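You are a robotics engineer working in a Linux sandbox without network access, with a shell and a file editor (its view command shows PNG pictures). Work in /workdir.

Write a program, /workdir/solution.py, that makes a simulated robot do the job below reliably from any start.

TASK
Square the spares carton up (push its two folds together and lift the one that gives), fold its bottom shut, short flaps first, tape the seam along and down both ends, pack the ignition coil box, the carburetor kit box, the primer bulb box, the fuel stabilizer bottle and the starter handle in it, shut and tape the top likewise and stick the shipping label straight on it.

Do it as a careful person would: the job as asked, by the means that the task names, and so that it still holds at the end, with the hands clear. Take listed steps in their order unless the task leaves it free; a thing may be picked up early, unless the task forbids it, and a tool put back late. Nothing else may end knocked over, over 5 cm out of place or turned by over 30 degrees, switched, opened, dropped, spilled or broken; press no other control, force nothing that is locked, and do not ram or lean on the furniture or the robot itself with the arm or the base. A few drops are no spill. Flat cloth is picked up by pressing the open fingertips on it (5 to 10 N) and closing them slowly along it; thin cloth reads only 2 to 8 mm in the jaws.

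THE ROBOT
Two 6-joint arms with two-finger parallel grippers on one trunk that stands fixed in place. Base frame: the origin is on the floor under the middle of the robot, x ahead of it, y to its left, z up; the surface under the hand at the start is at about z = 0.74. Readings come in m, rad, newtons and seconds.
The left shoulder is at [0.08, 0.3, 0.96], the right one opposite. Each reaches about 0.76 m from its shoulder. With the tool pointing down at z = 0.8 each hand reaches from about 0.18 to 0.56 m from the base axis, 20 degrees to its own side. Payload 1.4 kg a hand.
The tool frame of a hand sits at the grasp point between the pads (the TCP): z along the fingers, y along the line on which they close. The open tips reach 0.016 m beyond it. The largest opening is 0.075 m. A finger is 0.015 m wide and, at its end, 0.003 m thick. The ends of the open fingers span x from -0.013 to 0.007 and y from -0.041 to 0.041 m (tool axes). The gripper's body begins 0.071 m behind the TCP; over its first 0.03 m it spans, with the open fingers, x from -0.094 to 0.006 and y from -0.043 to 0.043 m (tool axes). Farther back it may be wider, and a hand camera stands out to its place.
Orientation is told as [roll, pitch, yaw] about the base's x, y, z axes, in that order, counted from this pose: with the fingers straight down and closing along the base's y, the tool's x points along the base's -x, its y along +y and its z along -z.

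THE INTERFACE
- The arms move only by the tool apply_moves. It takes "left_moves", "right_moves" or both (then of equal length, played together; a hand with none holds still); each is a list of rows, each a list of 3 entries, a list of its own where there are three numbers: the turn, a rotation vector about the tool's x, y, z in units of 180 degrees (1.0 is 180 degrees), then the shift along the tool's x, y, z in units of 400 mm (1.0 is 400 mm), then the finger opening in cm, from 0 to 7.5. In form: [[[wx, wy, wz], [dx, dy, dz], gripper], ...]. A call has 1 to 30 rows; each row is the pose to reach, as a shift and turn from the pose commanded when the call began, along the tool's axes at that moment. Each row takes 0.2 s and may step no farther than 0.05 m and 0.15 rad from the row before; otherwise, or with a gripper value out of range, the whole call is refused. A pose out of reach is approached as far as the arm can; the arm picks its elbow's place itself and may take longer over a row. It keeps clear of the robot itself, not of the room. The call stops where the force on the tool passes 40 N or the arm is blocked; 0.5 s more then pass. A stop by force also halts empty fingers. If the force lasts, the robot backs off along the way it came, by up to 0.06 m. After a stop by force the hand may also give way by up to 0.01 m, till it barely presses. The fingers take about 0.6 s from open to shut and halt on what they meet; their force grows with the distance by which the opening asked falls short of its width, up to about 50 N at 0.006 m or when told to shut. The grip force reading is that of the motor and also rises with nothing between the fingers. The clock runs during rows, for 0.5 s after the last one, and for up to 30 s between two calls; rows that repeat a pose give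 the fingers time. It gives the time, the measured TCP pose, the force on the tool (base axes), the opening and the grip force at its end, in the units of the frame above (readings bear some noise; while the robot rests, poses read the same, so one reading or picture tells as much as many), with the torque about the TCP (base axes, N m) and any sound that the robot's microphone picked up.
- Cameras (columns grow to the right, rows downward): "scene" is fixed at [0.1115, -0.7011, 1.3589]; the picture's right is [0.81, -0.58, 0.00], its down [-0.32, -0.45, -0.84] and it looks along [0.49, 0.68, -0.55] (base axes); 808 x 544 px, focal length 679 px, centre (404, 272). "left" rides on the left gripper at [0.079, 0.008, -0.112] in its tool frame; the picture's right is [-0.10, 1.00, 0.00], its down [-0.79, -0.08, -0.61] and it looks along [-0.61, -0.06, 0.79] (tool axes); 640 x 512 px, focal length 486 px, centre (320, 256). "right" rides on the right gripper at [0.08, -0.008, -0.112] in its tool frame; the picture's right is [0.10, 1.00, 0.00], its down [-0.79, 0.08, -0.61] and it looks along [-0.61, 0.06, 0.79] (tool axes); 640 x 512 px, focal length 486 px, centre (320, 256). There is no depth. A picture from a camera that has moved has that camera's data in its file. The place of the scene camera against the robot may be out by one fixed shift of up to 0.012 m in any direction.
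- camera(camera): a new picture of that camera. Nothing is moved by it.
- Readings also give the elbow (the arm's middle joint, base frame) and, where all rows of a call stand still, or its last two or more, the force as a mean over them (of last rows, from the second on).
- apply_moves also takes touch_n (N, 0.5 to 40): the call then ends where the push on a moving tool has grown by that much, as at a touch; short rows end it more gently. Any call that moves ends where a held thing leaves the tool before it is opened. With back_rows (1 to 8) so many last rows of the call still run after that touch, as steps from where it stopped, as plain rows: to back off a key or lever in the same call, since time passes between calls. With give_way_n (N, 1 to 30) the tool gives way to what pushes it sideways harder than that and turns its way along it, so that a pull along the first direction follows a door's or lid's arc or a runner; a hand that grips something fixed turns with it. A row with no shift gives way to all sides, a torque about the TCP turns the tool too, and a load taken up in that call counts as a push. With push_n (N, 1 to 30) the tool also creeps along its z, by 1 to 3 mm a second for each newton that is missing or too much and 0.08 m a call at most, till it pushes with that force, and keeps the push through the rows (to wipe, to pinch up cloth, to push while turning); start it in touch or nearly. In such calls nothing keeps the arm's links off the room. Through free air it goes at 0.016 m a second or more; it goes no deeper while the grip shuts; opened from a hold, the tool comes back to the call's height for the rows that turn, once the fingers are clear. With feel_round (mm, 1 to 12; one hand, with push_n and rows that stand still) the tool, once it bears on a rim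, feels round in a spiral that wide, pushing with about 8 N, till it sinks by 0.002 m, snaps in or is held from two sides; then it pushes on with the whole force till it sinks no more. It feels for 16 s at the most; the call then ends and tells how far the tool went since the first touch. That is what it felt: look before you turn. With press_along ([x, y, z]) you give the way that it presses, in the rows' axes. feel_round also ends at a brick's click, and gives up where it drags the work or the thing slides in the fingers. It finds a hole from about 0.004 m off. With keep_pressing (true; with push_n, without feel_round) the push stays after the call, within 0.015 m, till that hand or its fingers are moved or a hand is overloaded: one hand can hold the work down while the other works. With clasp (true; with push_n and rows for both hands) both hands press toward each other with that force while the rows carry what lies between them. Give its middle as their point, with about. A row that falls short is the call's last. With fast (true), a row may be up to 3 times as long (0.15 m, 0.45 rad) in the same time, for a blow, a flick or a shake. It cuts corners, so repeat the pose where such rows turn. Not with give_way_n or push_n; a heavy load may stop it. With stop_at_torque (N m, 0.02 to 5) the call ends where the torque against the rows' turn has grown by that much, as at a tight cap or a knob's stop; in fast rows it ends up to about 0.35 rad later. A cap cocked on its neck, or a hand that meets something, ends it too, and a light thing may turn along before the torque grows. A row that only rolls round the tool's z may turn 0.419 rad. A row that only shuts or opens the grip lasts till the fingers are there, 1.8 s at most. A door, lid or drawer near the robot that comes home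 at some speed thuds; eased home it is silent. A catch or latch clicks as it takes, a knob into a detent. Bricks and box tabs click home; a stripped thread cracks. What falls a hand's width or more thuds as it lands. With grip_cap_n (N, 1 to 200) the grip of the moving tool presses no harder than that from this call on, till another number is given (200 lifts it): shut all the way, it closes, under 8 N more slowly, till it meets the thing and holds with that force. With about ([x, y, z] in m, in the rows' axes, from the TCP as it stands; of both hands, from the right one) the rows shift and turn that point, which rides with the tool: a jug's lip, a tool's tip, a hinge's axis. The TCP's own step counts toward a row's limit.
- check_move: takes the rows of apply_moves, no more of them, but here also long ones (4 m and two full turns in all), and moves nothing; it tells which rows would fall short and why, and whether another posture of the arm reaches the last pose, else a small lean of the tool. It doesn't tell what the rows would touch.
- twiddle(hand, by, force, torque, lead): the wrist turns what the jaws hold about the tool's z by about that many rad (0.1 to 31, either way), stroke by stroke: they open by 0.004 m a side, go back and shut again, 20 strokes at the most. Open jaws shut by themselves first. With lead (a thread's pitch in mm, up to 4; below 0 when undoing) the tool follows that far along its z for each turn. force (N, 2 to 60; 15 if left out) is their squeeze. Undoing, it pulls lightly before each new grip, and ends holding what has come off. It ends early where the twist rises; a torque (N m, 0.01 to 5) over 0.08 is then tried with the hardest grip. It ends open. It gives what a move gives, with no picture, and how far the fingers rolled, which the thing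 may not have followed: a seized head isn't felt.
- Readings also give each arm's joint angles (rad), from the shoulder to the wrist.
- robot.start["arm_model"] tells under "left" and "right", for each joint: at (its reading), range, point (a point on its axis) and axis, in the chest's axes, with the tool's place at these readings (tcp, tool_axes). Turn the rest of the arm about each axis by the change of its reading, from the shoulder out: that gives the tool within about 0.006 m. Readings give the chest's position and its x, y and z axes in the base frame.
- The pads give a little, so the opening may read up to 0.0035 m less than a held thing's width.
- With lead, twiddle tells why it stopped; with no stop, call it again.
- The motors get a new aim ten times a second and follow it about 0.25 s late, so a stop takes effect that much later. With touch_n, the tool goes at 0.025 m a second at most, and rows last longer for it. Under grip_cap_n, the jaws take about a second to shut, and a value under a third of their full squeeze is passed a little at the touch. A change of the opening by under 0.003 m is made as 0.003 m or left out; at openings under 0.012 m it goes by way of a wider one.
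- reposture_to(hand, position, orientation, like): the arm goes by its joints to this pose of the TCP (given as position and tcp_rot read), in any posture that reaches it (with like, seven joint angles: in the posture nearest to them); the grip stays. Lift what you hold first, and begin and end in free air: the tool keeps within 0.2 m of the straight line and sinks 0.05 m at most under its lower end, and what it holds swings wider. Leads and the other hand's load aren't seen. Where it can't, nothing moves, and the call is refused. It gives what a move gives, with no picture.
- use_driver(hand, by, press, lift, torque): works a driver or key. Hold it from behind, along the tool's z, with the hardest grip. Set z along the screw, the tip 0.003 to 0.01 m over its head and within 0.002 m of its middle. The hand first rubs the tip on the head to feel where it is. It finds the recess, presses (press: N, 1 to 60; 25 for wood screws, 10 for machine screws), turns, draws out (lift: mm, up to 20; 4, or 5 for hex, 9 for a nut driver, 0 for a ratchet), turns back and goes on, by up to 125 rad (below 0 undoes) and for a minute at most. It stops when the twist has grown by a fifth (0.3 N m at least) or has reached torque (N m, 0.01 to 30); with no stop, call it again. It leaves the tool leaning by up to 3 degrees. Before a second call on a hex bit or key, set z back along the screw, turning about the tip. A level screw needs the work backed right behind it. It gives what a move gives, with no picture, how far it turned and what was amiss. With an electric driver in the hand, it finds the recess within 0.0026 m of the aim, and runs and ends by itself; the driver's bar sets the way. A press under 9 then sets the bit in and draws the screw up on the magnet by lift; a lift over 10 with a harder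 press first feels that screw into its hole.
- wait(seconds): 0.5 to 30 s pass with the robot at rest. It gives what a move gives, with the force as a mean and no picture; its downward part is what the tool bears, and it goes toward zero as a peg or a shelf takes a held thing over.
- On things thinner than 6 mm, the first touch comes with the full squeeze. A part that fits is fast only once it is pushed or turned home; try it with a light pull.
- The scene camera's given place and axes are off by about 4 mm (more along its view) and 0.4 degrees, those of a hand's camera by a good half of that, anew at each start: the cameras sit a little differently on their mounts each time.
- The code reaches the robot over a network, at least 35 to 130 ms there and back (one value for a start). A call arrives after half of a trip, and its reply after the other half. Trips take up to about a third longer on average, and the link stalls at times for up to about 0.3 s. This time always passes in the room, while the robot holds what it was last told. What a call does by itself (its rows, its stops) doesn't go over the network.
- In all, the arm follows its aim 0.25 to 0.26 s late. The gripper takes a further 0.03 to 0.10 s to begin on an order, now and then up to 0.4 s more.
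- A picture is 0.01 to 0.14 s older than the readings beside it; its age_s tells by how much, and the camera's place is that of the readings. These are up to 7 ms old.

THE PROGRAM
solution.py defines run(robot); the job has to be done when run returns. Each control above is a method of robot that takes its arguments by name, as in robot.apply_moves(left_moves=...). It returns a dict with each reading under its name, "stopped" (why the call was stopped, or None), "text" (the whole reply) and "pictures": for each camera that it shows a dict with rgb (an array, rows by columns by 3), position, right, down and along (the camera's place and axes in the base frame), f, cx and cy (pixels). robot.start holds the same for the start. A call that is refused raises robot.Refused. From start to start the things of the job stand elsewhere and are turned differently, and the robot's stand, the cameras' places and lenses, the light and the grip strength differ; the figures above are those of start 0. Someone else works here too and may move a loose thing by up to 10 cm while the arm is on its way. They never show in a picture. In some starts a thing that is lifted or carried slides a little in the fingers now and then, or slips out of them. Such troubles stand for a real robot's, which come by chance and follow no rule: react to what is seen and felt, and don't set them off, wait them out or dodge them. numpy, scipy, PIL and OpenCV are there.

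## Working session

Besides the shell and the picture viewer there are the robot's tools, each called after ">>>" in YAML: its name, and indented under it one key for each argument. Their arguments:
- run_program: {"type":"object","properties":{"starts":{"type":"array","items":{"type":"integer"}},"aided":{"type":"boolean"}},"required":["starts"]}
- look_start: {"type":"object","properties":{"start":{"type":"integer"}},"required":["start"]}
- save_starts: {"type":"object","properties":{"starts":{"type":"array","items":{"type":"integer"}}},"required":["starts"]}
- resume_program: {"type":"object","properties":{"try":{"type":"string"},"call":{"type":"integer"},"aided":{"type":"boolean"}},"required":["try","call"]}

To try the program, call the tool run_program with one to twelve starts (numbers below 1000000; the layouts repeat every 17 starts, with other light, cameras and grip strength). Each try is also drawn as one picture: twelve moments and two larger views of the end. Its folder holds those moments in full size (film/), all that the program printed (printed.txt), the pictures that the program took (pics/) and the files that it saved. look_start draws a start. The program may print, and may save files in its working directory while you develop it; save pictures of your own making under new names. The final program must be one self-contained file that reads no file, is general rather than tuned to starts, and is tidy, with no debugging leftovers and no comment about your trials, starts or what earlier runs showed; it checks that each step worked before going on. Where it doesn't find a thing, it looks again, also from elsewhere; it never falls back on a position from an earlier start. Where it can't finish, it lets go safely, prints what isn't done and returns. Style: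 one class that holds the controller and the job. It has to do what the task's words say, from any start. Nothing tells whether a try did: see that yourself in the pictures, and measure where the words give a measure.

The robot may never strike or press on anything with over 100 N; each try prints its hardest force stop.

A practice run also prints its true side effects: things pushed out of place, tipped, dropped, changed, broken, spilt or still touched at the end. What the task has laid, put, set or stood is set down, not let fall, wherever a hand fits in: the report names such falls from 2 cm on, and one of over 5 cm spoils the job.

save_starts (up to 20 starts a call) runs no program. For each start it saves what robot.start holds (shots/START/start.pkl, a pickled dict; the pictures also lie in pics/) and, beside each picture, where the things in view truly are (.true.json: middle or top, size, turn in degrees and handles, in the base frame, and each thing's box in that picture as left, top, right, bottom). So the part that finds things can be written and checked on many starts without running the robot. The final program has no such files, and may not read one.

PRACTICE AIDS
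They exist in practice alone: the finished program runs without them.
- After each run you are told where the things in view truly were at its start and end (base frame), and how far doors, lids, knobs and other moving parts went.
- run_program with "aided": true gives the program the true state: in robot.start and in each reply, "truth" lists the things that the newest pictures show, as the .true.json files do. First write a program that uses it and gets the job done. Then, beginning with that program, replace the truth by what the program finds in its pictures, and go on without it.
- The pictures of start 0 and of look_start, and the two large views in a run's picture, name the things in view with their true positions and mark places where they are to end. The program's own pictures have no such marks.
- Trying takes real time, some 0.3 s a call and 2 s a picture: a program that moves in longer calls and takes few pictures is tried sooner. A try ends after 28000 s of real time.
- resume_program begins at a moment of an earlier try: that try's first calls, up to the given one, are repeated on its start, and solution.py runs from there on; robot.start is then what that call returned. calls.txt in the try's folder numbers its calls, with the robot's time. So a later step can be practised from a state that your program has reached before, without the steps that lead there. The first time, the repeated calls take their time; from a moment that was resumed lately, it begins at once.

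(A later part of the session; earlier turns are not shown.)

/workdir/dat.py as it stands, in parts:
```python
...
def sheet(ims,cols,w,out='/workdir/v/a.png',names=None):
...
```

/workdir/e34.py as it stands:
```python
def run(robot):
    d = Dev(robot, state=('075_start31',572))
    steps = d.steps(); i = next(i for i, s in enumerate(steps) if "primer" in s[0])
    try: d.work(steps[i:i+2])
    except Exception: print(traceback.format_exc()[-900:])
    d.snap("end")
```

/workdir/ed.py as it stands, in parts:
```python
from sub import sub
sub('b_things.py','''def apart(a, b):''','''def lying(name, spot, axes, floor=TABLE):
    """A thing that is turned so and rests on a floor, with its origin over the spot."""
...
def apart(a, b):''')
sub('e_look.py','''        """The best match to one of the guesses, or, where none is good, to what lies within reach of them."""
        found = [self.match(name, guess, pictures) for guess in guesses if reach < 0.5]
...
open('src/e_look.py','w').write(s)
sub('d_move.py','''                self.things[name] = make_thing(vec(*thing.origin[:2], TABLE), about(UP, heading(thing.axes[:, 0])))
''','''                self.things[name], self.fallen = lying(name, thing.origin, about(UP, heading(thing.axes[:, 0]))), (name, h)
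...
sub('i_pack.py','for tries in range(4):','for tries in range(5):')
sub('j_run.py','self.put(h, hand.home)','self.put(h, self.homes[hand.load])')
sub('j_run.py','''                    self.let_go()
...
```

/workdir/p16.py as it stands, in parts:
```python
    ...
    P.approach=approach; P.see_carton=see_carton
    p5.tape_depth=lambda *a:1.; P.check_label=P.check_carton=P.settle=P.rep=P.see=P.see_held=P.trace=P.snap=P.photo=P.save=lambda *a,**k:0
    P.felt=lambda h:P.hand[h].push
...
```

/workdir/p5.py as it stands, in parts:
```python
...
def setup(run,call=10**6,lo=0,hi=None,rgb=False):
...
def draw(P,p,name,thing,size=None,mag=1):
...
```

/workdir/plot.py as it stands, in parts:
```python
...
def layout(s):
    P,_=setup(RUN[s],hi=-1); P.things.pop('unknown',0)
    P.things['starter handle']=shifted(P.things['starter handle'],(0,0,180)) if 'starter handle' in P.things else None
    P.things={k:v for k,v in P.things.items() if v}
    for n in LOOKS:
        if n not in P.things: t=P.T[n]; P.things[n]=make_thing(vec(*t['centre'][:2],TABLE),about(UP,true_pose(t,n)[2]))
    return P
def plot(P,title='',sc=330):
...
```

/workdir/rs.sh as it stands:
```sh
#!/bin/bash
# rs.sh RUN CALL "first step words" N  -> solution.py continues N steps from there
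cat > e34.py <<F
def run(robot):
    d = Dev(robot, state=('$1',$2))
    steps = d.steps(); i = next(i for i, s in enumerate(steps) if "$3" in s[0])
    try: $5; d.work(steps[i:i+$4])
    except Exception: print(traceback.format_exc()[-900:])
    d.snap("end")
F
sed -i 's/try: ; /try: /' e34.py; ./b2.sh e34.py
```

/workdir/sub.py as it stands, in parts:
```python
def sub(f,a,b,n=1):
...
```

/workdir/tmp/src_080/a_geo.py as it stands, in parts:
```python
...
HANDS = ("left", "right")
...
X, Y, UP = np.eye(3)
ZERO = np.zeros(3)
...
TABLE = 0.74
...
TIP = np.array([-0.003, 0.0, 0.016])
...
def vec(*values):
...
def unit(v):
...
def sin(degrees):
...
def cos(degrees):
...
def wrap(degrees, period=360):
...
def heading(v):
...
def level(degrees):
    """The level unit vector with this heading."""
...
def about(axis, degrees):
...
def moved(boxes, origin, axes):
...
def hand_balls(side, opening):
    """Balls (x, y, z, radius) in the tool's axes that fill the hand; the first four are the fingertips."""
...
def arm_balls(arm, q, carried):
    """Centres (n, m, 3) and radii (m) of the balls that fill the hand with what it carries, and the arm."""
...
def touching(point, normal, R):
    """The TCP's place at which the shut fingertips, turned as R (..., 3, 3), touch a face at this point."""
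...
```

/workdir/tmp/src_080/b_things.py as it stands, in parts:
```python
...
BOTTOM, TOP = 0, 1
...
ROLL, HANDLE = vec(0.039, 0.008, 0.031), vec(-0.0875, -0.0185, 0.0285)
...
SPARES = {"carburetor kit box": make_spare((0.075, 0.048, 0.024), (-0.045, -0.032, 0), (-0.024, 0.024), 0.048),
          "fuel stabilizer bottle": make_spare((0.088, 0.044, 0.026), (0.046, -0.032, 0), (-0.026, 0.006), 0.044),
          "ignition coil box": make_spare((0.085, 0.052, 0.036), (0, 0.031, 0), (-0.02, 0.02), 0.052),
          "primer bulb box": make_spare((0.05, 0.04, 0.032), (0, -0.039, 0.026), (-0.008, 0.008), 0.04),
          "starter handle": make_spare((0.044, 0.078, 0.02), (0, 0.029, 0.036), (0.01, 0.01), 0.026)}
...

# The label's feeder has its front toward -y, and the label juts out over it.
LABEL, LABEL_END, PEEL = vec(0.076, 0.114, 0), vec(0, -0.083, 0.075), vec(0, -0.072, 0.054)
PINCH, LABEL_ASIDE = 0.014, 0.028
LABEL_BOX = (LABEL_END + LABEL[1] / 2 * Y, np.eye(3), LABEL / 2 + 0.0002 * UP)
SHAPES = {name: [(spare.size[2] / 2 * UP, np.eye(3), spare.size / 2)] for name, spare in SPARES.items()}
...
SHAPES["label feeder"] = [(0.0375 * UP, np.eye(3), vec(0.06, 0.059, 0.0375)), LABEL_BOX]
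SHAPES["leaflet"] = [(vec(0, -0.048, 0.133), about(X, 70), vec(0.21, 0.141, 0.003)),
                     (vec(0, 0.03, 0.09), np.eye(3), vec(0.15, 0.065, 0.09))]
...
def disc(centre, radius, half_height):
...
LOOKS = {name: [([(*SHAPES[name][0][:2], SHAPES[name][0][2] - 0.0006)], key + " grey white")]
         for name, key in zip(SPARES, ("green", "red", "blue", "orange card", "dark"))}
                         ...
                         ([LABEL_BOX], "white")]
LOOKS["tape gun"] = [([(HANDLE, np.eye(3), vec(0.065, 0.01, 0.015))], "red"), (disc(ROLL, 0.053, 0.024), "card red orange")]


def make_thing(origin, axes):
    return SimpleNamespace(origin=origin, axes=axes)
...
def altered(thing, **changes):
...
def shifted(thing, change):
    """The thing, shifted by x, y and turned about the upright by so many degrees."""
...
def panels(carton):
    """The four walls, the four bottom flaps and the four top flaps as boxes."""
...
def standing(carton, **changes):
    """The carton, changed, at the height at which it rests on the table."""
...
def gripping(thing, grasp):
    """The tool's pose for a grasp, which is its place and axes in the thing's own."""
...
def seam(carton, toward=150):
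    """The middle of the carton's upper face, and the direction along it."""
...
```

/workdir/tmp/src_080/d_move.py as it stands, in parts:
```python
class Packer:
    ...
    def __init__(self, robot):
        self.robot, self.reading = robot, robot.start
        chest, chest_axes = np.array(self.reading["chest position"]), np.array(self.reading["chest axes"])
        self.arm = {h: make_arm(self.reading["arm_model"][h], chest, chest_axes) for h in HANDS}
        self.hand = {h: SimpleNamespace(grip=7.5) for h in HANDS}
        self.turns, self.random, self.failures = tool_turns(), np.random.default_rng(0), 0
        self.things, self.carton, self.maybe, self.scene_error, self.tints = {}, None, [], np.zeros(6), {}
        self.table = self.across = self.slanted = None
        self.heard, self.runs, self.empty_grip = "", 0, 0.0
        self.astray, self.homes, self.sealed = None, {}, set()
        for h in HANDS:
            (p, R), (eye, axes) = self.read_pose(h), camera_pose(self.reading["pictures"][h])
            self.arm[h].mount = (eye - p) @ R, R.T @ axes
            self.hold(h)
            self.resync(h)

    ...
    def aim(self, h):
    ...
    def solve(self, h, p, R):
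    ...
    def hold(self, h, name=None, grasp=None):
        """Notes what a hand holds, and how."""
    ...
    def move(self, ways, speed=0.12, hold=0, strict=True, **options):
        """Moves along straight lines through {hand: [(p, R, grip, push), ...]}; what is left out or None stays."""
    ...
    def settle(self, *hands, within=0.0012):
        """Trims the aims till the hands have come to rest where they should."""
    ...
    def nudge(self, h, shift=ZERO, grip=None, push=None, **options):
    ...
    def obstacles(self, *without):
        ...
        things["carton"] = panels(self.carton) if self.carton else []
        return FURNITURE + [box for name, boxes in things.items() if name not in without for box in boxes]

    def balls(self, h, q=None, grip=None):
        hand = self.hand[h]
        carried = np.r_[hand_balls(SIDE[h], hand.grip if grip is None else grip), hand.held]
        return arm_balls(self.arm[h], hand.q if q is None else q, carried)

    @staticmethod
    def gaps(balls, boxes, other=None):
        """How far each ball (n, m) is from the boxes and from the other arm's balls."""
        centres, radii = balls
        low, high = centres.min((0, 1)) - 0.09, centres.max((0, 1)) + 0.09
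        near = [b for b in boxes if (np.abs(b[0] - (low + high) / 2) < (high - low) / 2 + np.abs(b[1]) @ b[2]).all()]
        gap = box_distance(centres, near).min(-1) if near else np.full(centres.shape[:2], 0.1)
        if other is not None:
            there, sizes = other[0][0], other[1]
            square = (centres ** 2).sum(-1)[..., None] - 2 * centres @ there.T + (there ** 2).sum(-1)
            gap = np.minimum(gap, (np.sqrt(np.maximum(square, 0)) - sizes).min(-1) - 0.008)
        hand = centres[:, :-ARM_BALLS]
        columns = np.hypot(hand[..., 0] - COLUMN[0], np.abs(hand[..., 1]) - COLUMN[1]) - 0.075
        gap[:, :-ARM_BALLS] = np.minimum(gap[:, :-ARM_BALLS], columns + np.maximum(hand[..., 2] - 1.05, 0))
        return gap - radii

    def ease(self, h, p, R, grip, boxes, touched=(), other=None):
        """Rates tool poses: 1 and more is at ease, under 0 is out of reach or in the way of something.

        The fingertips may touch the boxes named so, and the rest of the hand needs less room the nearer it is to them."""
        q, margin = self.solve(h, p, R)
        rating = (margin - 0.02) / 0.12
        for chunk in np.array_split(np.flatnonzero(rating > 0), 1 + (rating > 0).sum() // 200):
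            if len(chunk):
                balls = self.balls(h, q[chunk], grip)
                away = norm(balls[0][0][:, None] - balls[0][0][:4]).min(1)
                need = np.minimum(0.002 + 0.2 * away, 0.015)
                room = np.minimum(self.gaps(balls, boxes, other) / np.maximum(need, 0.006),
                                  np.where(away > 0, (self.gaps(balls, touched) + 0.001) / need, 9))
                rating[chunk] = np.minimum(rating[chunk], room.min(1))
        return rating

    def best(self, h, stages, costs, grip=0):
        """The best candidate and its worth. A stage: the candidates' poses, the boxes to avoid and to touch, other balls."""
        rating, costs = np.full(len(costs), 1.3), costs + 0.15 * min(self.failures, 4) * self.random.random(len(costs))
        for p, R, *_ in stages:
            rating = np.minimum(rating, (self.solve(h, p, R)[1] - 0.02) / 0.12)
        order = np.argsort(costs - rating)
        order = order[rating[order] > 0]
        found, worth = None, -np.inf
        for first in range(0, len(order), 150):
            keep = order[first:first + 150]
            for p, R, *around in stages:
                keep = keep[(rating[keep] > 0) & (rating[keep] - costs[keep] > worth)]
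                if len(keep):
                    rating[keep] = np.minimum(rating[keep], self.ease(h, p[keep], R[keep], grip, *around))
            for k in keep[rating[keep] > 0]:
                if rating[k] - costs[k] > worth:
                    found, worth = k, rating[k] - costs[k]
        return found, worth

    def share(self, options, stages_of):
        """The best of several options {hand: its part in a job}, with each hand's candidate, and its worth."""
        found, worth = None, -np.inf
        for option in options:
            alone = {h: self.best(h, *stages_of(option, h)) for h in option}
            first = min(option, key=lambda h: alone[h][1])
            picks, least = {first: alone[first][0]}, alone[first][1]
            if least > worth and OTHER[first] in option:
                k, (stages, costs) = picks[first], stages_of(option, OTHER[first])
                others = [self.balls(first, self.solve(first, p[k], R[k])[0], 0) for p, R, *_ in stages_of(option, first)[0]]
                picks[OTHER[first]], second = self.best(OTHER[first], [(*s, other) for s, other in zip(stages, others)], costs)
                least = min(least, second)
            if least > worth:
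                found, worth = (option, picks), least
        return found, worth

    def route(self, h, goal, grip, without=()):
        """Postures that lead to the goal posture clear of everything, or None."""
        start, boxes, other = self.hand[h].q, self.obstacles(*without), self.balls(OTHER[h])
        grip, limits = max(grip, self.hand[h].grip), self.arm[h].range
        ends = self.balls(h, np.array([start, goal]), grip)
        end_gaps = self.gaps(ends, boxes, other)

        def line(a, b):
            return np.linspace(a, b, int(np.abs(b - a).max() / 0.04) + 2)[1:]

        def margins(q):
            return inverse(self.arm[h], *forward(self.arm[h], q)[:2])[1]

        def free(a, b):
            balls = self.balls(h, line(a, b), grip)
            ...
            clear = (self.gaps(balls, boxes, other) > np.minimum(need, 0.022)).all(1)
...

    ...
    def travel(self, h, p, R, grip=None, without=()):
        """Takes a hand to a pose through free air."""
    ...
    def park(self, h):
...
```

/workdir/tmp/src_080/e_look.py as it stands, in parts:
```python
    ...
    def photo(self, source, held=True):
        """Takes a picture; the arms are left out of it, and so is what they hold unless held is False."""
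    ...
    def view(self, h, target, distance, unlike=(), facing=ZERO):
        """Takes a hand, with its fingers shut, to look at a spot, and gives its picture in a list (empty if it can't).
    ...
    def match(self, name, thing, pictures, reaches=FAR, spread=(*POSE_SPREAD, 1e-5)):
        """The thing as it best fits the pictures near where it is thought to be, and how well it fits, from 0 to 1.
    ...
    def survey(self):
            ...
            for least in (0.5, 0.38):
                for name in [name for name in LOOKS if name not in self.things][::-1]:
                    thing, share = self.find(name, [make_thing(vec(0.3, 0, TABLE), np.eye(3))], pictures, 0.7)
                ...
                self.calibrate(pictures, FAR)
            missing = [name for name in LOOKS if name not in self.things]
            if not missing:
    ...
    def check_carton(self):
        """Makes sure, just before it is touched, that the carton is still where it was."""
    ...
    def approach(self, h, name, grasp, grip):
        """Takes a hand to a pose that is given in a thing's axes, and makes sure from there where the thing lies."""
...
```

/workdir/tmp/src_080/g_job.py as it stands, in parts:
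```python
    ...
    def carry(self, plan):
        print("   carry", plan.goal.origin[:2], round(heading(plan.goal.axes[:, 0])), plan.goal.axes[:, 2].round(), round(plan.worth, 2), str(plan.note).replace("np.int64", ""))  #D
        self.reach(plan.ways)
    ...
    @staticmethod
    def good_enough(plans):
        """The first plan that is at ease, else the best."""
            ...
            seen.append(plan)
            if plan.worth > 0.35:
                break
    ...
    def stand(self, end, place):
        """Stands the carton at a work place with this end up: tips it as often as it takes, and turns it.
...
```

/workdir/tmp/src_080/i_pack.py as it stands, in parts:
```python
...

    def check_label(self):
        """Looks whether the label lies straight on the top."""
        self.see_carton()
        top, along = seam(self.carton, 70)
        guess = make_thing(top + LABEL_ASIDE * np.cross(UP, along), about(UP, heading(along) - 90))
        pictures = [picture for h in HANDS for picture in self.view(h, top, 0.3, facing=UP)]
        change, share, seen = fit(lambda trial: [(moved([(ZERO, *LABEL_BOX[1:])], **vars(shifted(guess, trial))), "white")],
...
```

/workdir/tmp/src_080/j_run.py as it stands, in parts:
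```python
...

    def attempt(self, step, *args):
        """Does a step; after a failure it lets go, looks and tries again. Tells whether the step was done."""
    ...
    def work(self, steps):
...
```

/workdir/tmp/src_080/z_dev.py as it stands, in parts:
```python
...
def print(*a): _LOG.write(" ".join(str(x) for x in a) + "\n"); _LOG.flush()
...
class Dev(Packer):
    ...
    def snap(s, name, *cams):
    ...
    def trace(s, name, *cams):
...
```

```bash
cd /workdir && python3 - <<'E'
from sub import sub
s=open('src/i_pack.py').read()
a=s.index('    @staticmethod\n    def label_pose'); b=s.index('    def check_label')
new='''    @staticmethod
    def label_spot(carton, pinch):
        """Where the label is to lie: lengthwise on one of the flaps, with its y away from the end that is pinched."""
        top, along = seam(carton, 70)
        return make_thing(top + pinch.flap * LABEL_ASIDE * np.cross(along, UP), about(UP, heading(along) - 90))

    def label_pose(self, carton, pinch, angle, rise=0.0):
        """The tool pose in which the label's free end lies on its spot and the label rises from there at this angle."""
        span = 0.99 * (LABEL[1] - PINCH)
        place = vec(pinch.aside, LABEL[1] / 2 - span * cos(angle), span * sin(angle) + rise)
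        return gripping(self.label_spot(carton, pinch), (place - pinch.axes @ TIP, pinch.axes))

    def plan_label(self, name, bearing):
        """How the right hand pinches the label, by its end or else by a corner, so that it can also lay it on the carton
        when that has this bearing. The fingers meet the label tilted; it then lies in their plane, which slopes as it is laid."""
        thing, feeder, carton = self.things[name], self.things["label feeder"], standing(self.carton, origin=self.across.origin)
        carton = shifted(carton, (0, 0, wrap(bearing - heading(carton.axes[:, 0]), 180)))
        skew, tilt, flip, slope = np.array(list(product((0, 45, -45, 60, -60, 75, -75), (28, 35, 42, 49), (0, 180), (12, 20, 28, 35)))).T
        G, flat = (about(UP, skew) @ about(X, -90 - angle) @ about(UP, flip) for angle in (tilt, 0))
        pinches = [SimpleNamespace(aside=0.026 * np.sign(a), flap=1 if a > 0 else -1, slope=b, axes=about(X, -b) @ R)
                   for a, b, R in zip(skew, slope, flat)]
        g, back = LABEL_END + np.outer([pinch.aside for pinch in pinches], X) + PINCH * Y - G @ TIP, -flat[:, :, 2]
        boxes = self.obstacles("carton", "label feeder", "label", *SPARES) + moved(SHAPES["label feeder"][:1], feeder.origin, feeder.axes)
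        stages = [(thing.origin + (g + shift) @ thing.axes.T, thing.axes @ G, boxes + panels(carton)) for shift in (ZERO, 0.035 * back, PEEL)]
        stages += [(*map(np.array, zip(*[self.label_pose(shifted(carton, (0, 0, twist)), pinch, *stage) for pinch in pinches])),
                    boxes, panels(carton)) for stage, twist in product(((45, 0.03), (5,)), (-4, 4))]
        k, worth = self.best("right", stages, (tilt - 28 + abs(slope - 28)) / 25 + abs(skew) / 40, 0)
        print("   label plan", bearing, k is not None and (skew[k], tilt[k], flip[k], slope[k]), round(worth, 2))  #D
        return SimpleNamespace(worth=worth, place=carton, way=k is not None and (g[k], G[k], back[k], pinches[k]))

    def see_label(self):
        """Looks whether the label juts from the feeder or has dropped against its front, and tells which of the two to go by."""
        feeder, pictures = self.things["label feeder"], [self.photo("scene")]
        edge = feeder.origin + feeder.axes @ FEEDER_EDGE
        for _ in range(2):
            pictures += self.view("right", edge, 0.3, pictures, -feeder.axes[:, 1])
        guesses = [feeder]
        for lean in range(45, 86, 8):
            axes = feeder.axes @ about(X, lean) @ about(UP, 180)
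            foot = edge + axes[:, 1] * FEEDER_EDGE[2] / sin(lean)
            guesses.append(make_thing(foot - axes @ (LABEL_END + LABEL[1] * Y), axes))
        self.things.pop("label", None)
        label, share = max((self.match("label", guess, pictures, spread=(0.015, 0.015, 8, 0.002)) for guess in guesses), key=lambda found: found[1])
        print("   label lies", label.origin + label.axes @ LABEL_BOX[0], label.axes[:, 2], round(share, 2), label.seen)  #D
        if share < 0.5:
            raise RuntimeError("the label is neither on the feeder nor against it")
        if label.axes[2, 2] > 0.9:
            return "label feeder"
        self.things["label"] = label
        return "label"

    def take_label(self, name, place, axes, back, pinch):
        """Pinches the label, coming along its plane, and draws it off the feeder."""
        self.nudge("right", grip=0, hold=6, grip_cap_n=200)
        self.empty_grip = self.reading["right_grasp_force"]
        self.approach("right", name, (place + 0.035 * back, axes), 3.0)
        thing = self.things[name]
        self.move({"right": [gripping(thing, (place + 0.025 * back, axes))]}, speed=0.04)
        self.settle("right")
        self.move({"right": [gripping(thing, (place, axes))]}, speed=0.04)
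        self.trace("at label", "right")  #D
        self.nudge("right", grip=0, hold=5, grip_cap_n=200)
        print("   label grip", self.reading["right_width"], self.reading["right_grasp_force"], self.empty_grip)  #D
        self.trace("pinched", "right")  #D
        self.hold("right", "label")
        self.pinch = pinch
        self.things.pop("label", None)
        self.nudge("right", thing.axes @ PEEL, speed=0.05)
        self.trace("peeled", "right")  #D
        hanging = np.array(list(product((-0.025 - pinch.aside, 0.025 - pinch.aside), (0.04, 0.07, 0.1), [0]))) @ about(X, pinch.slope + DROOP)
        self.hand["right"].held = np.c_[hanging @ pinch.axes + TIP, np.full(6, 0.015)]

    def lay_label(self):
        """Lands the label's free end, lowers it taut, and lets go while the left hand holds it down."""
        def pose(*stage):
            return self.label_pose(self.carton, self.pinch, *stage)

        spot, boxes, steep = self.label_spot(self.carton, self.pinch), self.obstacles("carton"), self.pinch.slope + DROOP
        (across, along, _), back = spot.axes.T, -level(heading(pose(5)[1][:, 2]))
        spots = touching(spot.origin, UP, self.turns)
        low = arm_balls(self.arm["right"], self.solve("right", *pose(5))[0], hand_balls(-1, 0))
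        k, _ = self.best("left", [(spots + x * along + z * UP, self.turns, boxes, panels(self.carton), other)
                                  for x, z, other in ((0.035, 0, low), (0.035, 0.03, low), (-0.05, 0, None))],
                         1 + self.turns[:, :, 2] @ unit(UP + 0.5 * along))
        if k is None:
            raise RuntimeError("the left hand can't press the label on")
        self.travel("right", *pose(steep, 0.03))
        self.check_carton()
        self.settle("right")
        self.trace("over spot", "right", "left")  #D
        self.move({"right": [pose(angle) for angle in np.linspace(steep, 5, 6)]}, speed=0.04)
        self.hold("right")
        self.travel("left", spots[k] + 0.035 * along + 0.03 * UP, self.turns[k], 0)
        self.move({"left": [(spots[k] + 0.035 * along,), (None, None, None, -6 * UP)]}, speed=0.05)
        self.nudge("right", grip=1.0, hold=2)
        self.nudge("right", 0.04 * back, speed=0.04)
        self.nudge("right", 0.05 * (UP + back))
        self.park("right")
        way = [(None, None, None, ZERO), (self.aim("left")[0] + 0.008 * UP,)]
        for i, x in enumerate(np.linspace(0.047, -0.047, 6)):
            for y in (0.025, 0, -0.025)[::1 - 2 * (i % 2)]:
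                p = spots[k] + x * along + y * across
                way += [(p + gap * UP, None, None, -push * UP) for gap, push in (
                    (0.008, 0), (0, 2.4), (0, 4.8), (0, 4.8), (0, 2.4), (0.008, 0))]
        self.move({"left": way}, speed=0.14)
        self.nudge("left", 0.04 * UP)
        self.trace("labelled", "left")  #D

    def label(self):
        if not self.hand["right"].load:
            name = self.see_label() if self.failures else "label feeder"
            plan = self.good_enough((self.plan_label(name, bearing) for bearing in range(80, 19, -10)), 0.8)
            if not plan.way:
                raise RuntimeError("the label is out of reach")
            self.stand(TOP, plan.place)
            self.park("left")
            self.take_label(name, *plan.way)
        self.lay_label()

'''
s=s[:a]+new+s[b:]
s=s.replace('''        top, along = seam(self.carton, 70)
        guess = make_thing(top + LABEL_ASIDE * np.cross(UP, along), about(UP, heading(along) - 90))
        pictures = [picture for h in HANDS for picture in self.view(h, top, 0.3, facing=UP)]''','''        guess = self.label_spot(self.carton, self.pinch)
        pictures = [picture for h in HANDS for picture in self.view(h, guess.origin, 0.3, facing=UP)]''')
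open('src/i_pack.py','w').write(s)
sub('g_job.py','def good_enough(plans):','def good_enough(plans, worth=0.35):'); sub('g_job.py','if plan.worth > 0.35:','if plan.worth > worth:')
sub('b_things.py','''# The label's feeder has its front toward -y, and the label juts out over it.
''','''# The label's feeder has its front toward -y, and the label juts out over it. A label that is held droops by so many degrees.
''')
sub('b_things.py','PINCH, LABEL_ASIDE = 0.014, 0.028','FEEDER_EDGE, PINCH, LABEL_ASIDE, DROOP = vec(0, -0.06, 0.074), 0.014, 0.028, 14')
sub('b_things.py','SHAPES["leaflet"] =','SHAPES["label"] = [LABEL_BOX]\nSHAPES["leaflet"] =')
sub('b_things.py','''(disc(ROLL, 0.053, 0.024), "card red orange")]
''','''(disc(ROLL, 0.053, 0.024), "card red orange")]
LOOKS["label"] = [([LABEL_BOX], "white")]
ON_TABLE = ["tape gun", "label feeder", "leaflet", *list(SPARES)[::-1]]
''')
sub('e_look.py','for name in [name for name in LOOKS if name not in self.things][::-1]:','for name in [name for name in ON_TABLE if name not in self.things]:')
sub('e_look.py','missing = [name for name in LOOKS if name not in self.things]','missing = [name for name in ON_TABLE if name not in self.things]')
sub('d_move.py','self.table = self.across = self.slanted = None','self.table = self.across = self.slanted = self.pinch = None')
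sub('./plot.py','for n in LOOKS:','for n in ON_TABLE:')
E
python3 -c "
from p5 import *
print(list(LOOKS))"
sed -i 's/P.check_label=P/P.see_label=lambda:"label feeder"; P.check_label=P/' p16.py; ./p16.sh 15 9 12 6; grep "label plan" tmp/fake{15,9,12,6}.txt | sed 's/np.int64//g' | head -30
```

```text
['carburetor kit box', 'fuel stabilizer bottle', 'ignition coil box', 'primer bulb box', 'starter handle', 'leaflet', 'label feeder', 'tape gun', 'label']
15 t 1152.8 cpu 54 Trouble: the right hand can't reach where it has to go at move:844 < nudge:863 < lay_label:2188 < label:2209 < attempt:2259 
12 t 893.0 cpu 38
9 t 864.7 cpu 32
6 t 884.4 cpu 37
tmp/fake15.txt:   label plan 80 False -inf
tmp/fake15.txt:   label plan 70 False -inf
tmp/fake15.txt:   label plan 60 False -inf
tmp/fake15.txt:   label plan 50 False -inf
tmp/fake15.txt:   label plan 40 ((60), (35), (180), (28)) -1.7
tmp/fake15.txt:   label plan 30 ((60), (35), (180), (28)) -1.7
tmp/fake15.txt:   label plan 20 ((60), (35), (180), (28)) -1.7
tmp/fake15.txt:   label plan 80 False -inf
tmp/fake15.txt:   label plan 70 False -inf
tmp/fake15.txt:   label plan 60 False -inf
tmp/fake15.txt:   label plan 50 False -inf
tmp/fake15.txt:   label plan 40 ((60), (35), (180), (28)) -1.75
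tmp/fake15.txt:   label plan 30 ((60), (42), (180), (28)) -1.78
tmp/fake15.txt:   label plan 20 ((60), (35), (180), (28)) -1.71
tmp/fake9.txt:   label plan 80 ((0), (28), (180), (28)) 1.29
tmp/fake12.txt:   label plan 80 ((0), (35), (180), (28)) 0.93
tmp/fake6.txt:   label plan 80 False -inf
tmp/fake6.txt:   label plan 70 ((0), (28), (0), (20)) 0.48
tmp/fake6.txt:   label plan 60 ((0), (28), (0), (28)) 1.29
```

```bash
cd /workdir && python3 - <<'E'
from sub import sub
sub('i_pack.py','''    def label_pose(self, carton, pinch, angle, rise=0.0):
        """The tool pose in which the label's free end lies on its spot and the label rises from there at this angle."""
        span = 0.99 * (LABEL[1] - PINCH)
        place = vec(pinch.aside, LABEL[1] / 2 - span * cos(angle), span * sin(angle) + rise)
''','''    def label_pose(self, carton, pinch, angle, rise=0.0, back=0.0):
        """The tool pose in which the label's free end lies on its spot and the label rises from there at this angle."""
        span = 0.99 * (LABEL[1] - PINCH)
        place = vec(pinch.aside, LABEL[1] / 2 - span * cos(angle), span * sin(angle) + rise) - back * level(heading(pinch.axes[:, 2]))
''')
sub('i_pack.py','product(((45, 0.03), (5,)), (-4, 4))','product(((45, 0.03), (5,), (5, 0.03, 0.04)), (-4, 4))')
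sub('i_pack.py','''        (across, along, _), back = spot.axes.T, -level(heading(pose(5)[1][:, 2]))
        spots = touching(spot.origin, UP, self.turns)
''','''        (across, along, _), spots = spot.axes.T, touching(spot.origin, UP, self.turns)
''')
sub('i_pack.py','''        self.nudge("right", 0.04 * back, speed=0.04)
        self.nudge("right", 0.05 * (UP + back))
''','''        self.move({"right": [pose(5, 0, 0.04), pose(5, 0.04, 0.04)]}, speed=0.04)
''')
E
./p16.sh 15 6; grep "label plan" tmp/fake{15,6}.txt | sed 's/np.int64//g' | head -30; ./rs.sh 074_start14 927 "labelling" 2 "d.failures=1; d.hold('right'); d.recover(); d.label(); steps=steps[1:]"; cat e34.py
```

```text
15 t 1067.7 cpu 49
6 t 883.1 cpu 38
tmp/fake15.txt:   label plan 80 False -inf
tmp/fake15.txt:   label plan 70 False -inf
tmp/fake15.txt:   label plan 60 False -inf
tmp/fake15.txt:   label plan 50 False -inf
tmp/fake15.txt:   label plan 40 False -inf
tmp/fake15.txt:   label plan 30 ((60), (35), (180), (28)) -1.7
tmp/fake15.txt:   label plan 20 ((60), (35), (180), (28)) -1.7
tmp/fake6.txt:   label plan 80 False -inf
tmp/fake6.txt:   label plan 70 ((0), (28), (0), (20)) 0.08
tmp/fake6.txt:   label plan 60 ((0), (28), (0), (35)) 1.02
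def run(robot):
    d = Dev(robot, state=('074_start14',927))
    steps = d.steps(); i = next(i for i, s in enumerate(steps) if "labelling" in s[0])
    try: d.failures=1; d.hold('right'); d.recover(); d.label(); steps=steps[1:]; d.work(steps[i:i+2])
    except Exception: print(traceback.format_exc()[-900:])
    d.snap("end")
```

>>> resume_program:
  try: "074_start14"
  call: 927
  aided: true

```text
start 14: the program ran to its end; ended at 1488 s after 22 calls; force stops 0; side effects: none; picture: runs/081_start14/film.png
truly, at the start (base frame, m): spares carton middle [0.348, 0.061, 0.742], turned -63.0 degrees; ignition coil box middle [0.609, 0.107, 0.758], turned 85.0 degrees; spares carton inside top [0.31, 0.042, 0.818], turned -63.0 degrees; carburetor kit box middle [0.344, 0.293, 0.752], turned 163.0 degrees; primer bulb box middle [0.666, 0.382, 0.756], turned 68.0 degrees; fuel stabilizer bottle middle [0.376, 0.403, 0.753], turned 108.0 degrees; starter handle middle [0.453, 0.293, 0.75], turned 99.0 degrees; shipping label middle [0.657, -0.356, 0.815], turned -82.0 degrees; spares carton front bottom flap middle [0.271, 0.022, 0.742], turned to 0.0 degrees (shut 90.0, open 0.0); spares carton left bottom flap middle [0.261, 0.051, 0.748], turned to 0.0 degrees (shut 90.0, open 0.0); spares carton back bottom flap middle [0.338, -0.112, 0.751], turned to 0.0 degrees (shut 90.0, open 0.0); spares carton left wall middle [0.334, 0.088, 0.748], turned to 2.0 degrees (shut 90.0, open 0.0); spares carton back wall middle [0.415, -0.073, 0.751], turned to 178.0 degrees (shut 90.0, open 0.0); spares carton left top flap middle [0.408, 0.125, 0.748], turned to 0.0 degrees (shut 90.0, open 0.0); spares carton front top flap middle [0.425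, 0.1, 0.742], turned to 0.0 degrees (shut 90.0, open 0.0); spares carton back top flap middle [0.492, -0.034, 0.751], turned to 0.0 degrees (shut 90.0, open 0.0)
truly, at the end (base frame, m): spares carton middle [0.469, -0.006, 0.79], turned -96.0 degrees; shipping label middle [0.617, -0.361, 0.794], turned -82.0 degrees; label feeder middle [0.683, -0.353, 0.777], turned -82.0 degrees; red tape gun middle [0.378, -0.418, 0.769], turned 87.0 degrees; spares carton right wall middle [0.38, -0.105, 0.79], turned to 88.5 degrees (shut 90.0, open 0.0); spares carton left wall middle [0.404, 0.107, 0.79], turned to 88.5 degrees (shut 90.0, open 0.0)
truly, parts that move: spares carton front bottom flap turns from 90 (shut) to 0 (open) degrees: 0 at the start, 0 to 90.6 on the way, 90 at the end; spares carton left bottom flap turns from 90 (shut) to 0 (open) degrees: 0 at the start, 0 to 156.9 on the way, 89.7 at the end; spares carton back bottom flap turns from 90 (shut) to 0 (open) degrees: 0 at the start, 0 to 90.5 on the way, 90 at the end; spares carton left wall turns from 90 (shut) to 0 (open) degrees: 2 at the start, 2 to 135 on the way, 88.5 at the end; spares carton back wall turns from 90 (shut) to 0 (open) degrees: 178 at the start, 45 to 178 on the way, 91.5 at the end; spares carton left top flap turns from 90 (shut) to 0 (open) degrees: 0 at the start, -78.2 to 142 on the way, 90 at the end; spares carton front top flap turns from 90 (shut) to 0 (open) degrees: 0 at the start, -0.6 to 90.3 on the way, 90.3 at the end; spares carton back top flap turns from 90 (shut) to 0 (open) degrees: 0 at the start, -1.8 to 90.3 on the way, 90.3 at the end
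```

```bash
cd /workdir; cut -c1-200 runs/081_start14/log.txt
```

```text
   find carton #935 -9 3 -0 mm 0.2 deg sk 89/88 0.90 313
   find label f #935 -6 -10 mm 1.7 deg 0.22 113 | -116 70 mm 126.1 deg 0.12 112
   label lies [ 0.6191 -0.3508  0.7903] [-0.9826 -0.164   0.0872] 0.54 93
   label plan 80 (np.int64(0), np.int64(28), np.int64(180), np.int64(28)) 1.22
   approach label at 0.691 -0.339 99 -> at 0.697 -0.339 99 dz 19 0.41 32 []
   find label #948 at 0.544 -0.343 -112 0.73 49 | at 0.609 -0.309 -162 0.72 40
Traceback (most recent call last):
  File "solution.py", line 2402, in run
    try: d.failures=1; d.hold('right'); d.recover(); d.label(); steps=steps[1:]; d.work(steps[i:i+2])
                                                     ~~~~~~~^^
  File "solution.py", line 2206, in label
    self.take_label(name, *plan.way)
    ~~~~~~~~~~~~~~~^^^^^^^^^^^^^^^^^
  File "solution.py", line 2147, in take_label
    self.approach("right", name, (place + 0.035 * back, axes), 3.0)
    ~~~~~~~~~~~~~^^^^^^^^^^^^^^^^^^^^^^^^^^^^^^^^^^^^^^^^^^^^^^^^^^
  File "solution.py", line 1314, in approach
    raise RuntimeError(f"the {name} wasn't where it had been")
RuntimeError: the label wasn't where it had been

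== end #949 unseen
```

```bash
cd /workdir && cat > p33.py <<'E'
from p5 import *
P,pics=setup('081_start14',hi=10**6,lo=936,rgb=True)
P.things.pop('label',0); f=P.things['label feeder']; print(f.origin,heading(f.axes[:,0]),[(p.n,p.source) for p in pics])
edge=f.origin+f.axes@FEEDER_EDGE; ims=[]
for lean in (61,69,77):
    axes=f.axes@about(X,lean)@about(UP,180); foot=edge+axes[:,1]*FEEDER_EDGE[2]/sin(lean); g=make_thing(foot-axes@(LABEL_END+LABEL[1]*Y),axes)
    t,sh=P.match('label',g,pics[:3],spread=(.015,.015,8,.002)); print(lean,g.origin+axes@LABEL_BOX[0],t.origin+t.axes@LABEL_BOX[0],sh,t.seen)
    if lean==69: T=t
ims=[draw(P,p,'label',T) for p in pics if p.source!='scene']
sheet([i for i in ims if i is not None],3,520)
E
python3 p33.py
```

```text
[ 0.6727 -0.3446  0.734 ] -80.60557378427178 [(936, 'scene'), (938, 'right'), (941, 'right'), (945, 'right'), (947, 'right'), (948, 'scene')]
61 [ 0.6003 -0.3566  0.7839] [ 0.6162 -0.3537  0.7835] 0.4838709677419355 93
69 [ 0.6057 -0.3557  0.7873] [ 0.6091 -0.3561  0.7866] 0.46534653465346537 101
77 [ 0.6093 -0.3551  0.7896] [ 0.6099 -0.3522  0.7876] 0.5263157894736842 95
```

View /workdir/v/a.png

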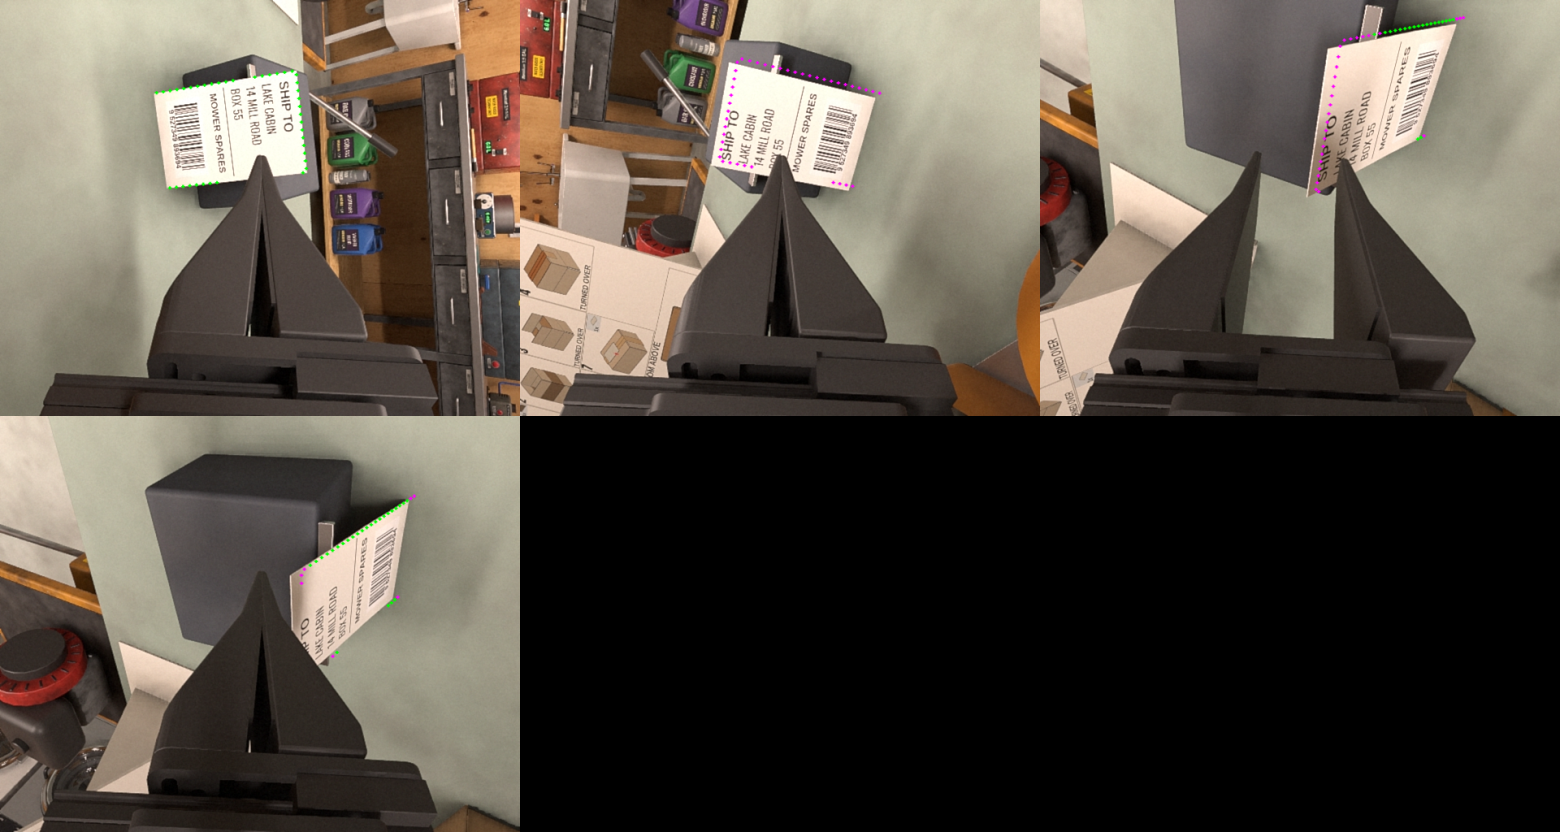

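```bash
cd /workdir && cat > p33.py <<'E'
from p5 import *
P,pics=setup('081_start14',hi=10**6,lo=936,rgb=True)
P.things.pop('label',0); f=P.things['label feeder']; f=altered(f,origin=vec(*f.origin[:2],TABLE))
edge=f.origin+f.axes@FEEDER_EDGE; ims=[]
for use in ((0,1,2),(0,1,4),(0,2,4),(0,2),(3,)):
  print(use)
  for lean in (53,61,69,77,85):
    axes=f.axes@about(X,lean)@about(UP,180); foot=edge+axes[:,1]*FEEDER_EDGE[2]/sin(lean); g=make_thing(foot-axes@(LABEL_END+LABEL[1]*Y),axes)
    t,sh=P.match('label',g,[pics[i] for i in use],spread=(.015,.015,8,.008)); print('  ',lean,t.origin+t.axes@LABEL_END,round(sh,2),t.seen)
E
python3 p33.py
```

```text
(0, 1, 2)
   53 [ 0.6525 -0.345   0.8294] 0.53 118
   61 [ 0.6389 -0.3501  0.8408] 0.56 126
   69 [ 0.6277 -0.3539  0.8422] 0.54 127
   77 [ 0.6314 -0.3487  0.8387] 0.53 85
   85 [ 0.6014 -0.3581  0.852 ] 0.43 131
(0, 1, 4)
   53 [ 0.6511 -0.3486  0.83  ] 0.56 105
   61 [ 0.6399 -0.3502  0.8355] 0.61 113
   69 [ 0.6301 -0.3532  0.8393] 0.81 89
   77 [ 0.6215 -0.3549  0.8432] 0.63 89
   85 [ 0.6115 -0.3562  0.8478] 0.54 96
(0, 2, 4)
   53 [ 0.6596 -0.3445  0.8322] 0.54 96
   61 [ 0.6463 -0.3458  0.8374] 0.73 103
   69 [ 0.6332 -0.3477  0.8429] 0.81 111
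   77 [ 0.6172 -0.3504  0.8496] 0.66 124
   85 [ 0.6081 -0.3514  0.8539] 0.42 115
(0, 2)
   53 [ 0.6493 -0.3455  0.8369] 0.78 69
   61 [ 0.6412 -0.3463  0.8405] 0.79 71
   69 [ 0.6297 -0.3485  0.8451] 0.72 72
   77 [ 0.6134 -0.3507  0.8515] 0.75 75
   85 [ 0.5908 -0.3536  0.8608] 0.74 70
(3,)
   53 [ 0.632  -0.3458  0.8323] 0.31 68
   61 [ 0.6308 -0.3485  0.8405] 0.4 73
   69 [ 0.6323 -0.3494  0.8436] 0.77 66
   77 [ 0.6305 -0.3492  0.8518] 0.53 49
   85 [ 0.6017 -0.3634  0.8513] 0.6 67
```

```bash
cd /workdir && python3 - <<'E'
from sub import sub
sub('i_pack.py','''        edge = feeder.origin + feeder.axes @ FEEDER_EDGE
        for _ in range(2):
            pictures += self.view("right", edge, 0.3, pictures, -feeder.axes[:, 1])
''','''        edge = vec(*feeder.origin[:2], TABLE) + feeder.axes @ FEEDER_EDGE
        for facing in (-feeder.axes[:, 1], UP):
            pictures += self.view("right", edge, 0.3, facing=facing)
''')
sub('i_pack.py','spread=(0.015, 0.015, 8, 0.002)) for guess in guesses), key=lambda found: found[1])','spread=(0.015, 0.015, 8, 0.008)) for guess in guesses),\n                           key=lambda found: found[1])')
sub('i_pack.py','range(45, 86, 8)','range(45, 86, 5)')
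E
./rs.sh 074_start14 927 "labelling" 2 "d.failures=1; d.hold('right'); d.recover(); d.label(); steps=steps[1:]"
```

```text
(no output)
```

>>> resume_program:
  try: "074_start14"
  call: 927
  aided: true

```text
start 14: the program ran to its end; ended at 1496 s after 33 calls; force stops 0; side effects: none; picture: runs/082_start14/film.png
truly, at the start (base frame, m): spares carton middle [0.348, 0.061, 0.742], turned -63.0 degrees; ignition coil box middle [0.609, 0.107, 0.758], turned 85.0 degrees; spares carton inside top [0.31, 0.042, 0.818], turned -63.0 degrees; carburetor kit box middle [0.344, 0.293, 0.752], turned 163.0 degrees; primer bulb box middle [0.666, 0.382, 0.756], turned 68.0 degrees; fuel stabilizer bottle middle [0.376, 0.403, 0.753], turned 108.0 degrees; starter handle middle [0.453, 0.293, 0.75], turned 99.0 degrees; shipping label middle [0.657, -0.356, 0.815], turned -82.0 degrees; spares carton front bottom flap middle [0.271, 0.022, 0.742], turned to 0.0 degrees (shut 90.0, open 0.0); spares carton left bottom flap middle [0.261, 0.051, 0.748], turned to 0.0 degrees (shut 90.0, open 0.0); spares carton back bottom flap middle [0.338, -0.112, 0.751], turned to 0.0 degrees (shut 90.0, open 0.0); spares carton left wall middle [0.334, 0.088, 0.748], turned to 2.0 degrees (shut 90.0, open 0.0); spares carton back wall middle [0.415, -0.073, 0.751], turned to 178.0 degrees (shut 90.0, open 0.0); spares carton left top flap middle [0.408, 0.125, 0.748], turned to 0.0 degrees (shut 90.0, open 0.0); spares carton front top flap middle [0.425, 0.1, 0.742], turned to 0.0 degrees (shut 90.0, open 0.0); spares carton back top flap middle [0.492, -0.034, 0.751], turned to 0.0 degrees (shut 90.0, open 0.0)
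truly, at the end (base frame, m): spares carton middle [0.469, -0.006, 0.79], turned -96.0 degrees; shipping label middle [0.617, -0.361, 0.794], turned -82.0 degrees; label feeder middle [0.683, -0.353, 0.777], turned -82.0 degrees; red tape gun middle [0.378, -0.418, 0.769], turned 87.0 degrees; spares carton right wall middle [0.38, -0.105, 0.79], turned to 88.5 degrees (shut 90.0, open 0.0); spares carton front top flap middle [0.431, -0.001, 0.838], turned to 90.3 degrees (shut 90.0, open 0.0); spares carton left wall middle [0.404, 0.107, 0.79], turned to 88.5 degrees (shut 90.0, open 0.0)
truly, parts that move: spares carton front bottom flap turns from 90 (shut) to 0 (open) degrees: 0 at the start, 0 to 0 on the way, 0 at the end; spares carton left bottom flap turns from 90 (shut) to 0 (open) degrees: 0 at the start, 0 to 0 on the way, 0 at the end; spares carton back bottom flap turns from 90 (shut) to 0 (open) degrees: 0 at the start, 0 to 0 on the way, 0 at the end; spares carton left wall turns from 90 (shut) to 0 (open) degrees: 2 at the start, 2 to 88.5 on the way, 88.5 at the end; spares carton back wall turns from 90 (shut) to 0 (open) degrees: 178 at the start, 91.5 to 178 on the way, 91.5 at the end; spares carton left top flap turns from 90 (shut) to 0 (open) degrees: 0 at the start, 0 to 90 on the way, 90 at the end; spares carton front top flap turns from 90 (shut) to 0 (open) degrees: 0 at the start, 0 to 90.3 on the way, 90.3 at the end; spares carton back top flap turns from 90 (shut) to 0 (open) degrees: 0 at the start, 0 to 90.3 on the way, 90.3 at the end
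```

```bash
cd /workdir && cut -c1-200 runs/082_start14/log.txt; ls runs/082_start14/*.jpg
```

```text
   find carton #935 -17 10 -0 mm -4.3 deg sk 89/88 0.90 312
   find label f #935 -5 -10 mm 1.5 deg 0.26 113 | -42 23 mm -162.7 deg 0.15 126
   label lies [ 0.6053 -0.3566  0.789 ] [-0.9584 -0.1205  0.2588] 0.81 94
   label plan 80 (np.int64(0), np.int64(35), np.int64(180), np.int64(28)) 0.98
   approach label at 0.670 -0.348 97 -> at 0.665 -0.359 93 dz 1 0.52 40 []
   find label #948 at 0.672 -0.353 98 0.84 45
== at label #955 at [0.392 0.001 0.79 ] x -96.5 z [-0.  0.  1.] skew 88 bot [? ? ? ?] top [90 ? ? ?]
  #955 t=1491.5 l pt [0.271 0.452 1.035] e [-1.6  3.  -1.7] deg [-0.2  0.2  0.1] F [-0.6, 0.0, -0.1] w 0.0 41.7
  #955 t=1491.5 r pt [ 0.62  -0.363  0.836] e [ 1.7 -2.6 -0.7] deg [-0.  -0.1 -0.3] F [0.2, 0.6, 0.0] w 0.0301 0.0
   label grip 0.0 41.4 42.0
== pinched #958 at [0.392 0.001 0.79 ] x -96.5 z [-0.  0.  1.] skew 88 bot [? ? ? ?] top [90 ? ? ?]
  #958 t=1493.8 l pt [0.271 0.452 1.035] e [-1.6  3.  -1.7] deg [-0.2  0.2  0.1] F [0.0, -1.2, -1.0] w 0.0 41.4
  #958 t=1493.8 r pt [ 0.62  -0.364  0.837] e [ 2.2 -3.1  0.1] deg [-0.1 -0.3 -0.3] F [4.3, -0.2, -0.5] w 0.0 41.4
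name, *plan.way)
    ~~~~~~~~~~~~~~~^^^^^^^^^^^^^^^^^
  File "solution.py", line 2160, in take_label
    self.nudge("right", thing.axes @ PEEL, speed=0.05)
    ~~~~~~~~~~^^^^^^^^^^^^^^^^^^^^^^^^^^^^^^^^^^^^^^^^
  File "solution.py", line 863, in nudge
    self.move({h: [(self.aim(h)[0] + shift, None, grip, push)]}, **options)
    ~~~~~~~~~^^^^^^^^^^^^^^^^^^^^^^^^^^^^^^^^^^^^^^^^^^^^^^^^^^^^^^^^^^^^^^
  File "solution.py", line 846, in move
    if not self.play(rows, **options) and strict:
           ~~~~~~~~~^^^^^^^^^^^^^^^^^
  File "solution.py", line 2354, in play
    try: return super().play(rows, **kw)
                ~~~~~~~~~~~~^^^^^^^^^^^^
  File "solution.py", line 819, in play
    self.check_holds()
    ~~~~~~~~~~~~~~~~^^
  File "solution.py", line 776, in check_holds
    raise RuntimeError("the label isn't between the fingers")
RuntimeError: the label isn't between the fingers

== end #960 at [0.392 0.001 0.79 ] x -96.5 z [-0.  0.  1.] skew 88 bot [? ? ? ?] top [90 ? ? ?]
runs/082_start14/s28_at label_right.jpg
runs/082_start14/s28_at label_scene.jpg
runs/082_start14/s29_pinched_right.jpg
runs/082_start14/s29_pinched_scene.jpg
runs/082_start14/s30_end_scene.jpg
```

```bash
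cd /workdir && python3 mont.py v/a.png 2 1 "runs/082_start14/s28_at label_right.jpg" runs/082_start14/s29_pinched_right.jpg && echo ok
```

```text
ok
```

View /workdir/v/a.png

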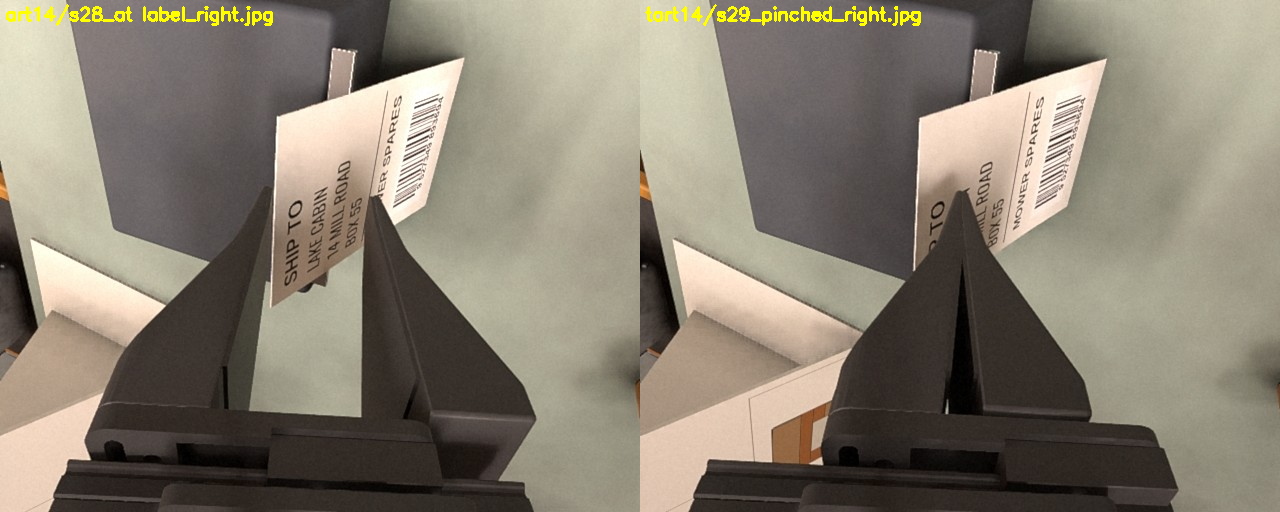

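```bash
cd /workdir && python3 - <<'E'
from sub import sub
sub('i_pack.py','span = 0.99 * (LABEL[1] - PINCH)','span = 0.99 * (LABEL[1] - pinch.depth)')
sub('i_pack.py','''        skew, tilt, flip, slope = np.array(list(product((0, 45, -45, 60, -60, 75, -75), (28, 35, 42, 49), (0, 180), (12, 20, 28, 35)))).T
''','''        depth, least = (0.022, 14) if name == "label" else (0.014, 28)
        skew, tilt, flip, slope = np.array(list(product((0, 45, -45, 60, -60, 75, -75), range(least, 50, 7), (0, 180), (12, 20, 28, 35)))).T
''')
sub('i_pack.py','SimpleNamespace(aside=0.026 * np.sign(a), flap','SimpleNamespace(aside=0.026 * np.sign(a), depth=depth, flap')
sub('i_pack.py','+ PINCH * Y - G @ TIP','+ depth * Y - G @ TIP')
sub('i_pack.py','(tilt - 28 + abs(slope - 28)) / 25','(tilt - least + abs(slope - 28)) / 25')
sub('i_pack.py','(place + 0.035 * back, axes), 3.0)','(place + (pinch.depth + 0.021) * back, axes), 3.0)')
sub('i_pack.py','(place + 0.025 * back, axes)','(place + (pinch.depth + 0.011) * back, axes)')
sub('i_pack.py','(ZERO, 0.035 * back, PEEL)','(ZERO, 0.04 * back, PEEL)')
sub('b_things.py','FEEDER_EDGE, PINCH, LABEL_ASIDE, DROOP = vec(0, -0.06, 0.074), 0.014, 0.028, 14','FEEDER_EDGE, LABEL_ASIDE, DROOP = vec(0, -0.06, 0.074), 0.028, 14')
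sub('j_run.py','def attempt(self, step, *args):','def attempt(self, step, *args):')
E
cat > e34.py <<'E'
def run(robot):
    d = Dev(robot, state=('074_start14',927)); d.hold('right'); first=[1]
    def label():
        if first: first.pop(); raise RuntimeError("slipped")
        d.label()
    try: d.work([("label", label), ("check", d.check_label)])
    except Exception: print(traceback.format_exc()[-900:])
    d.snap("end")
E
./b2.sh e34.py
```

```text
(no output)
```

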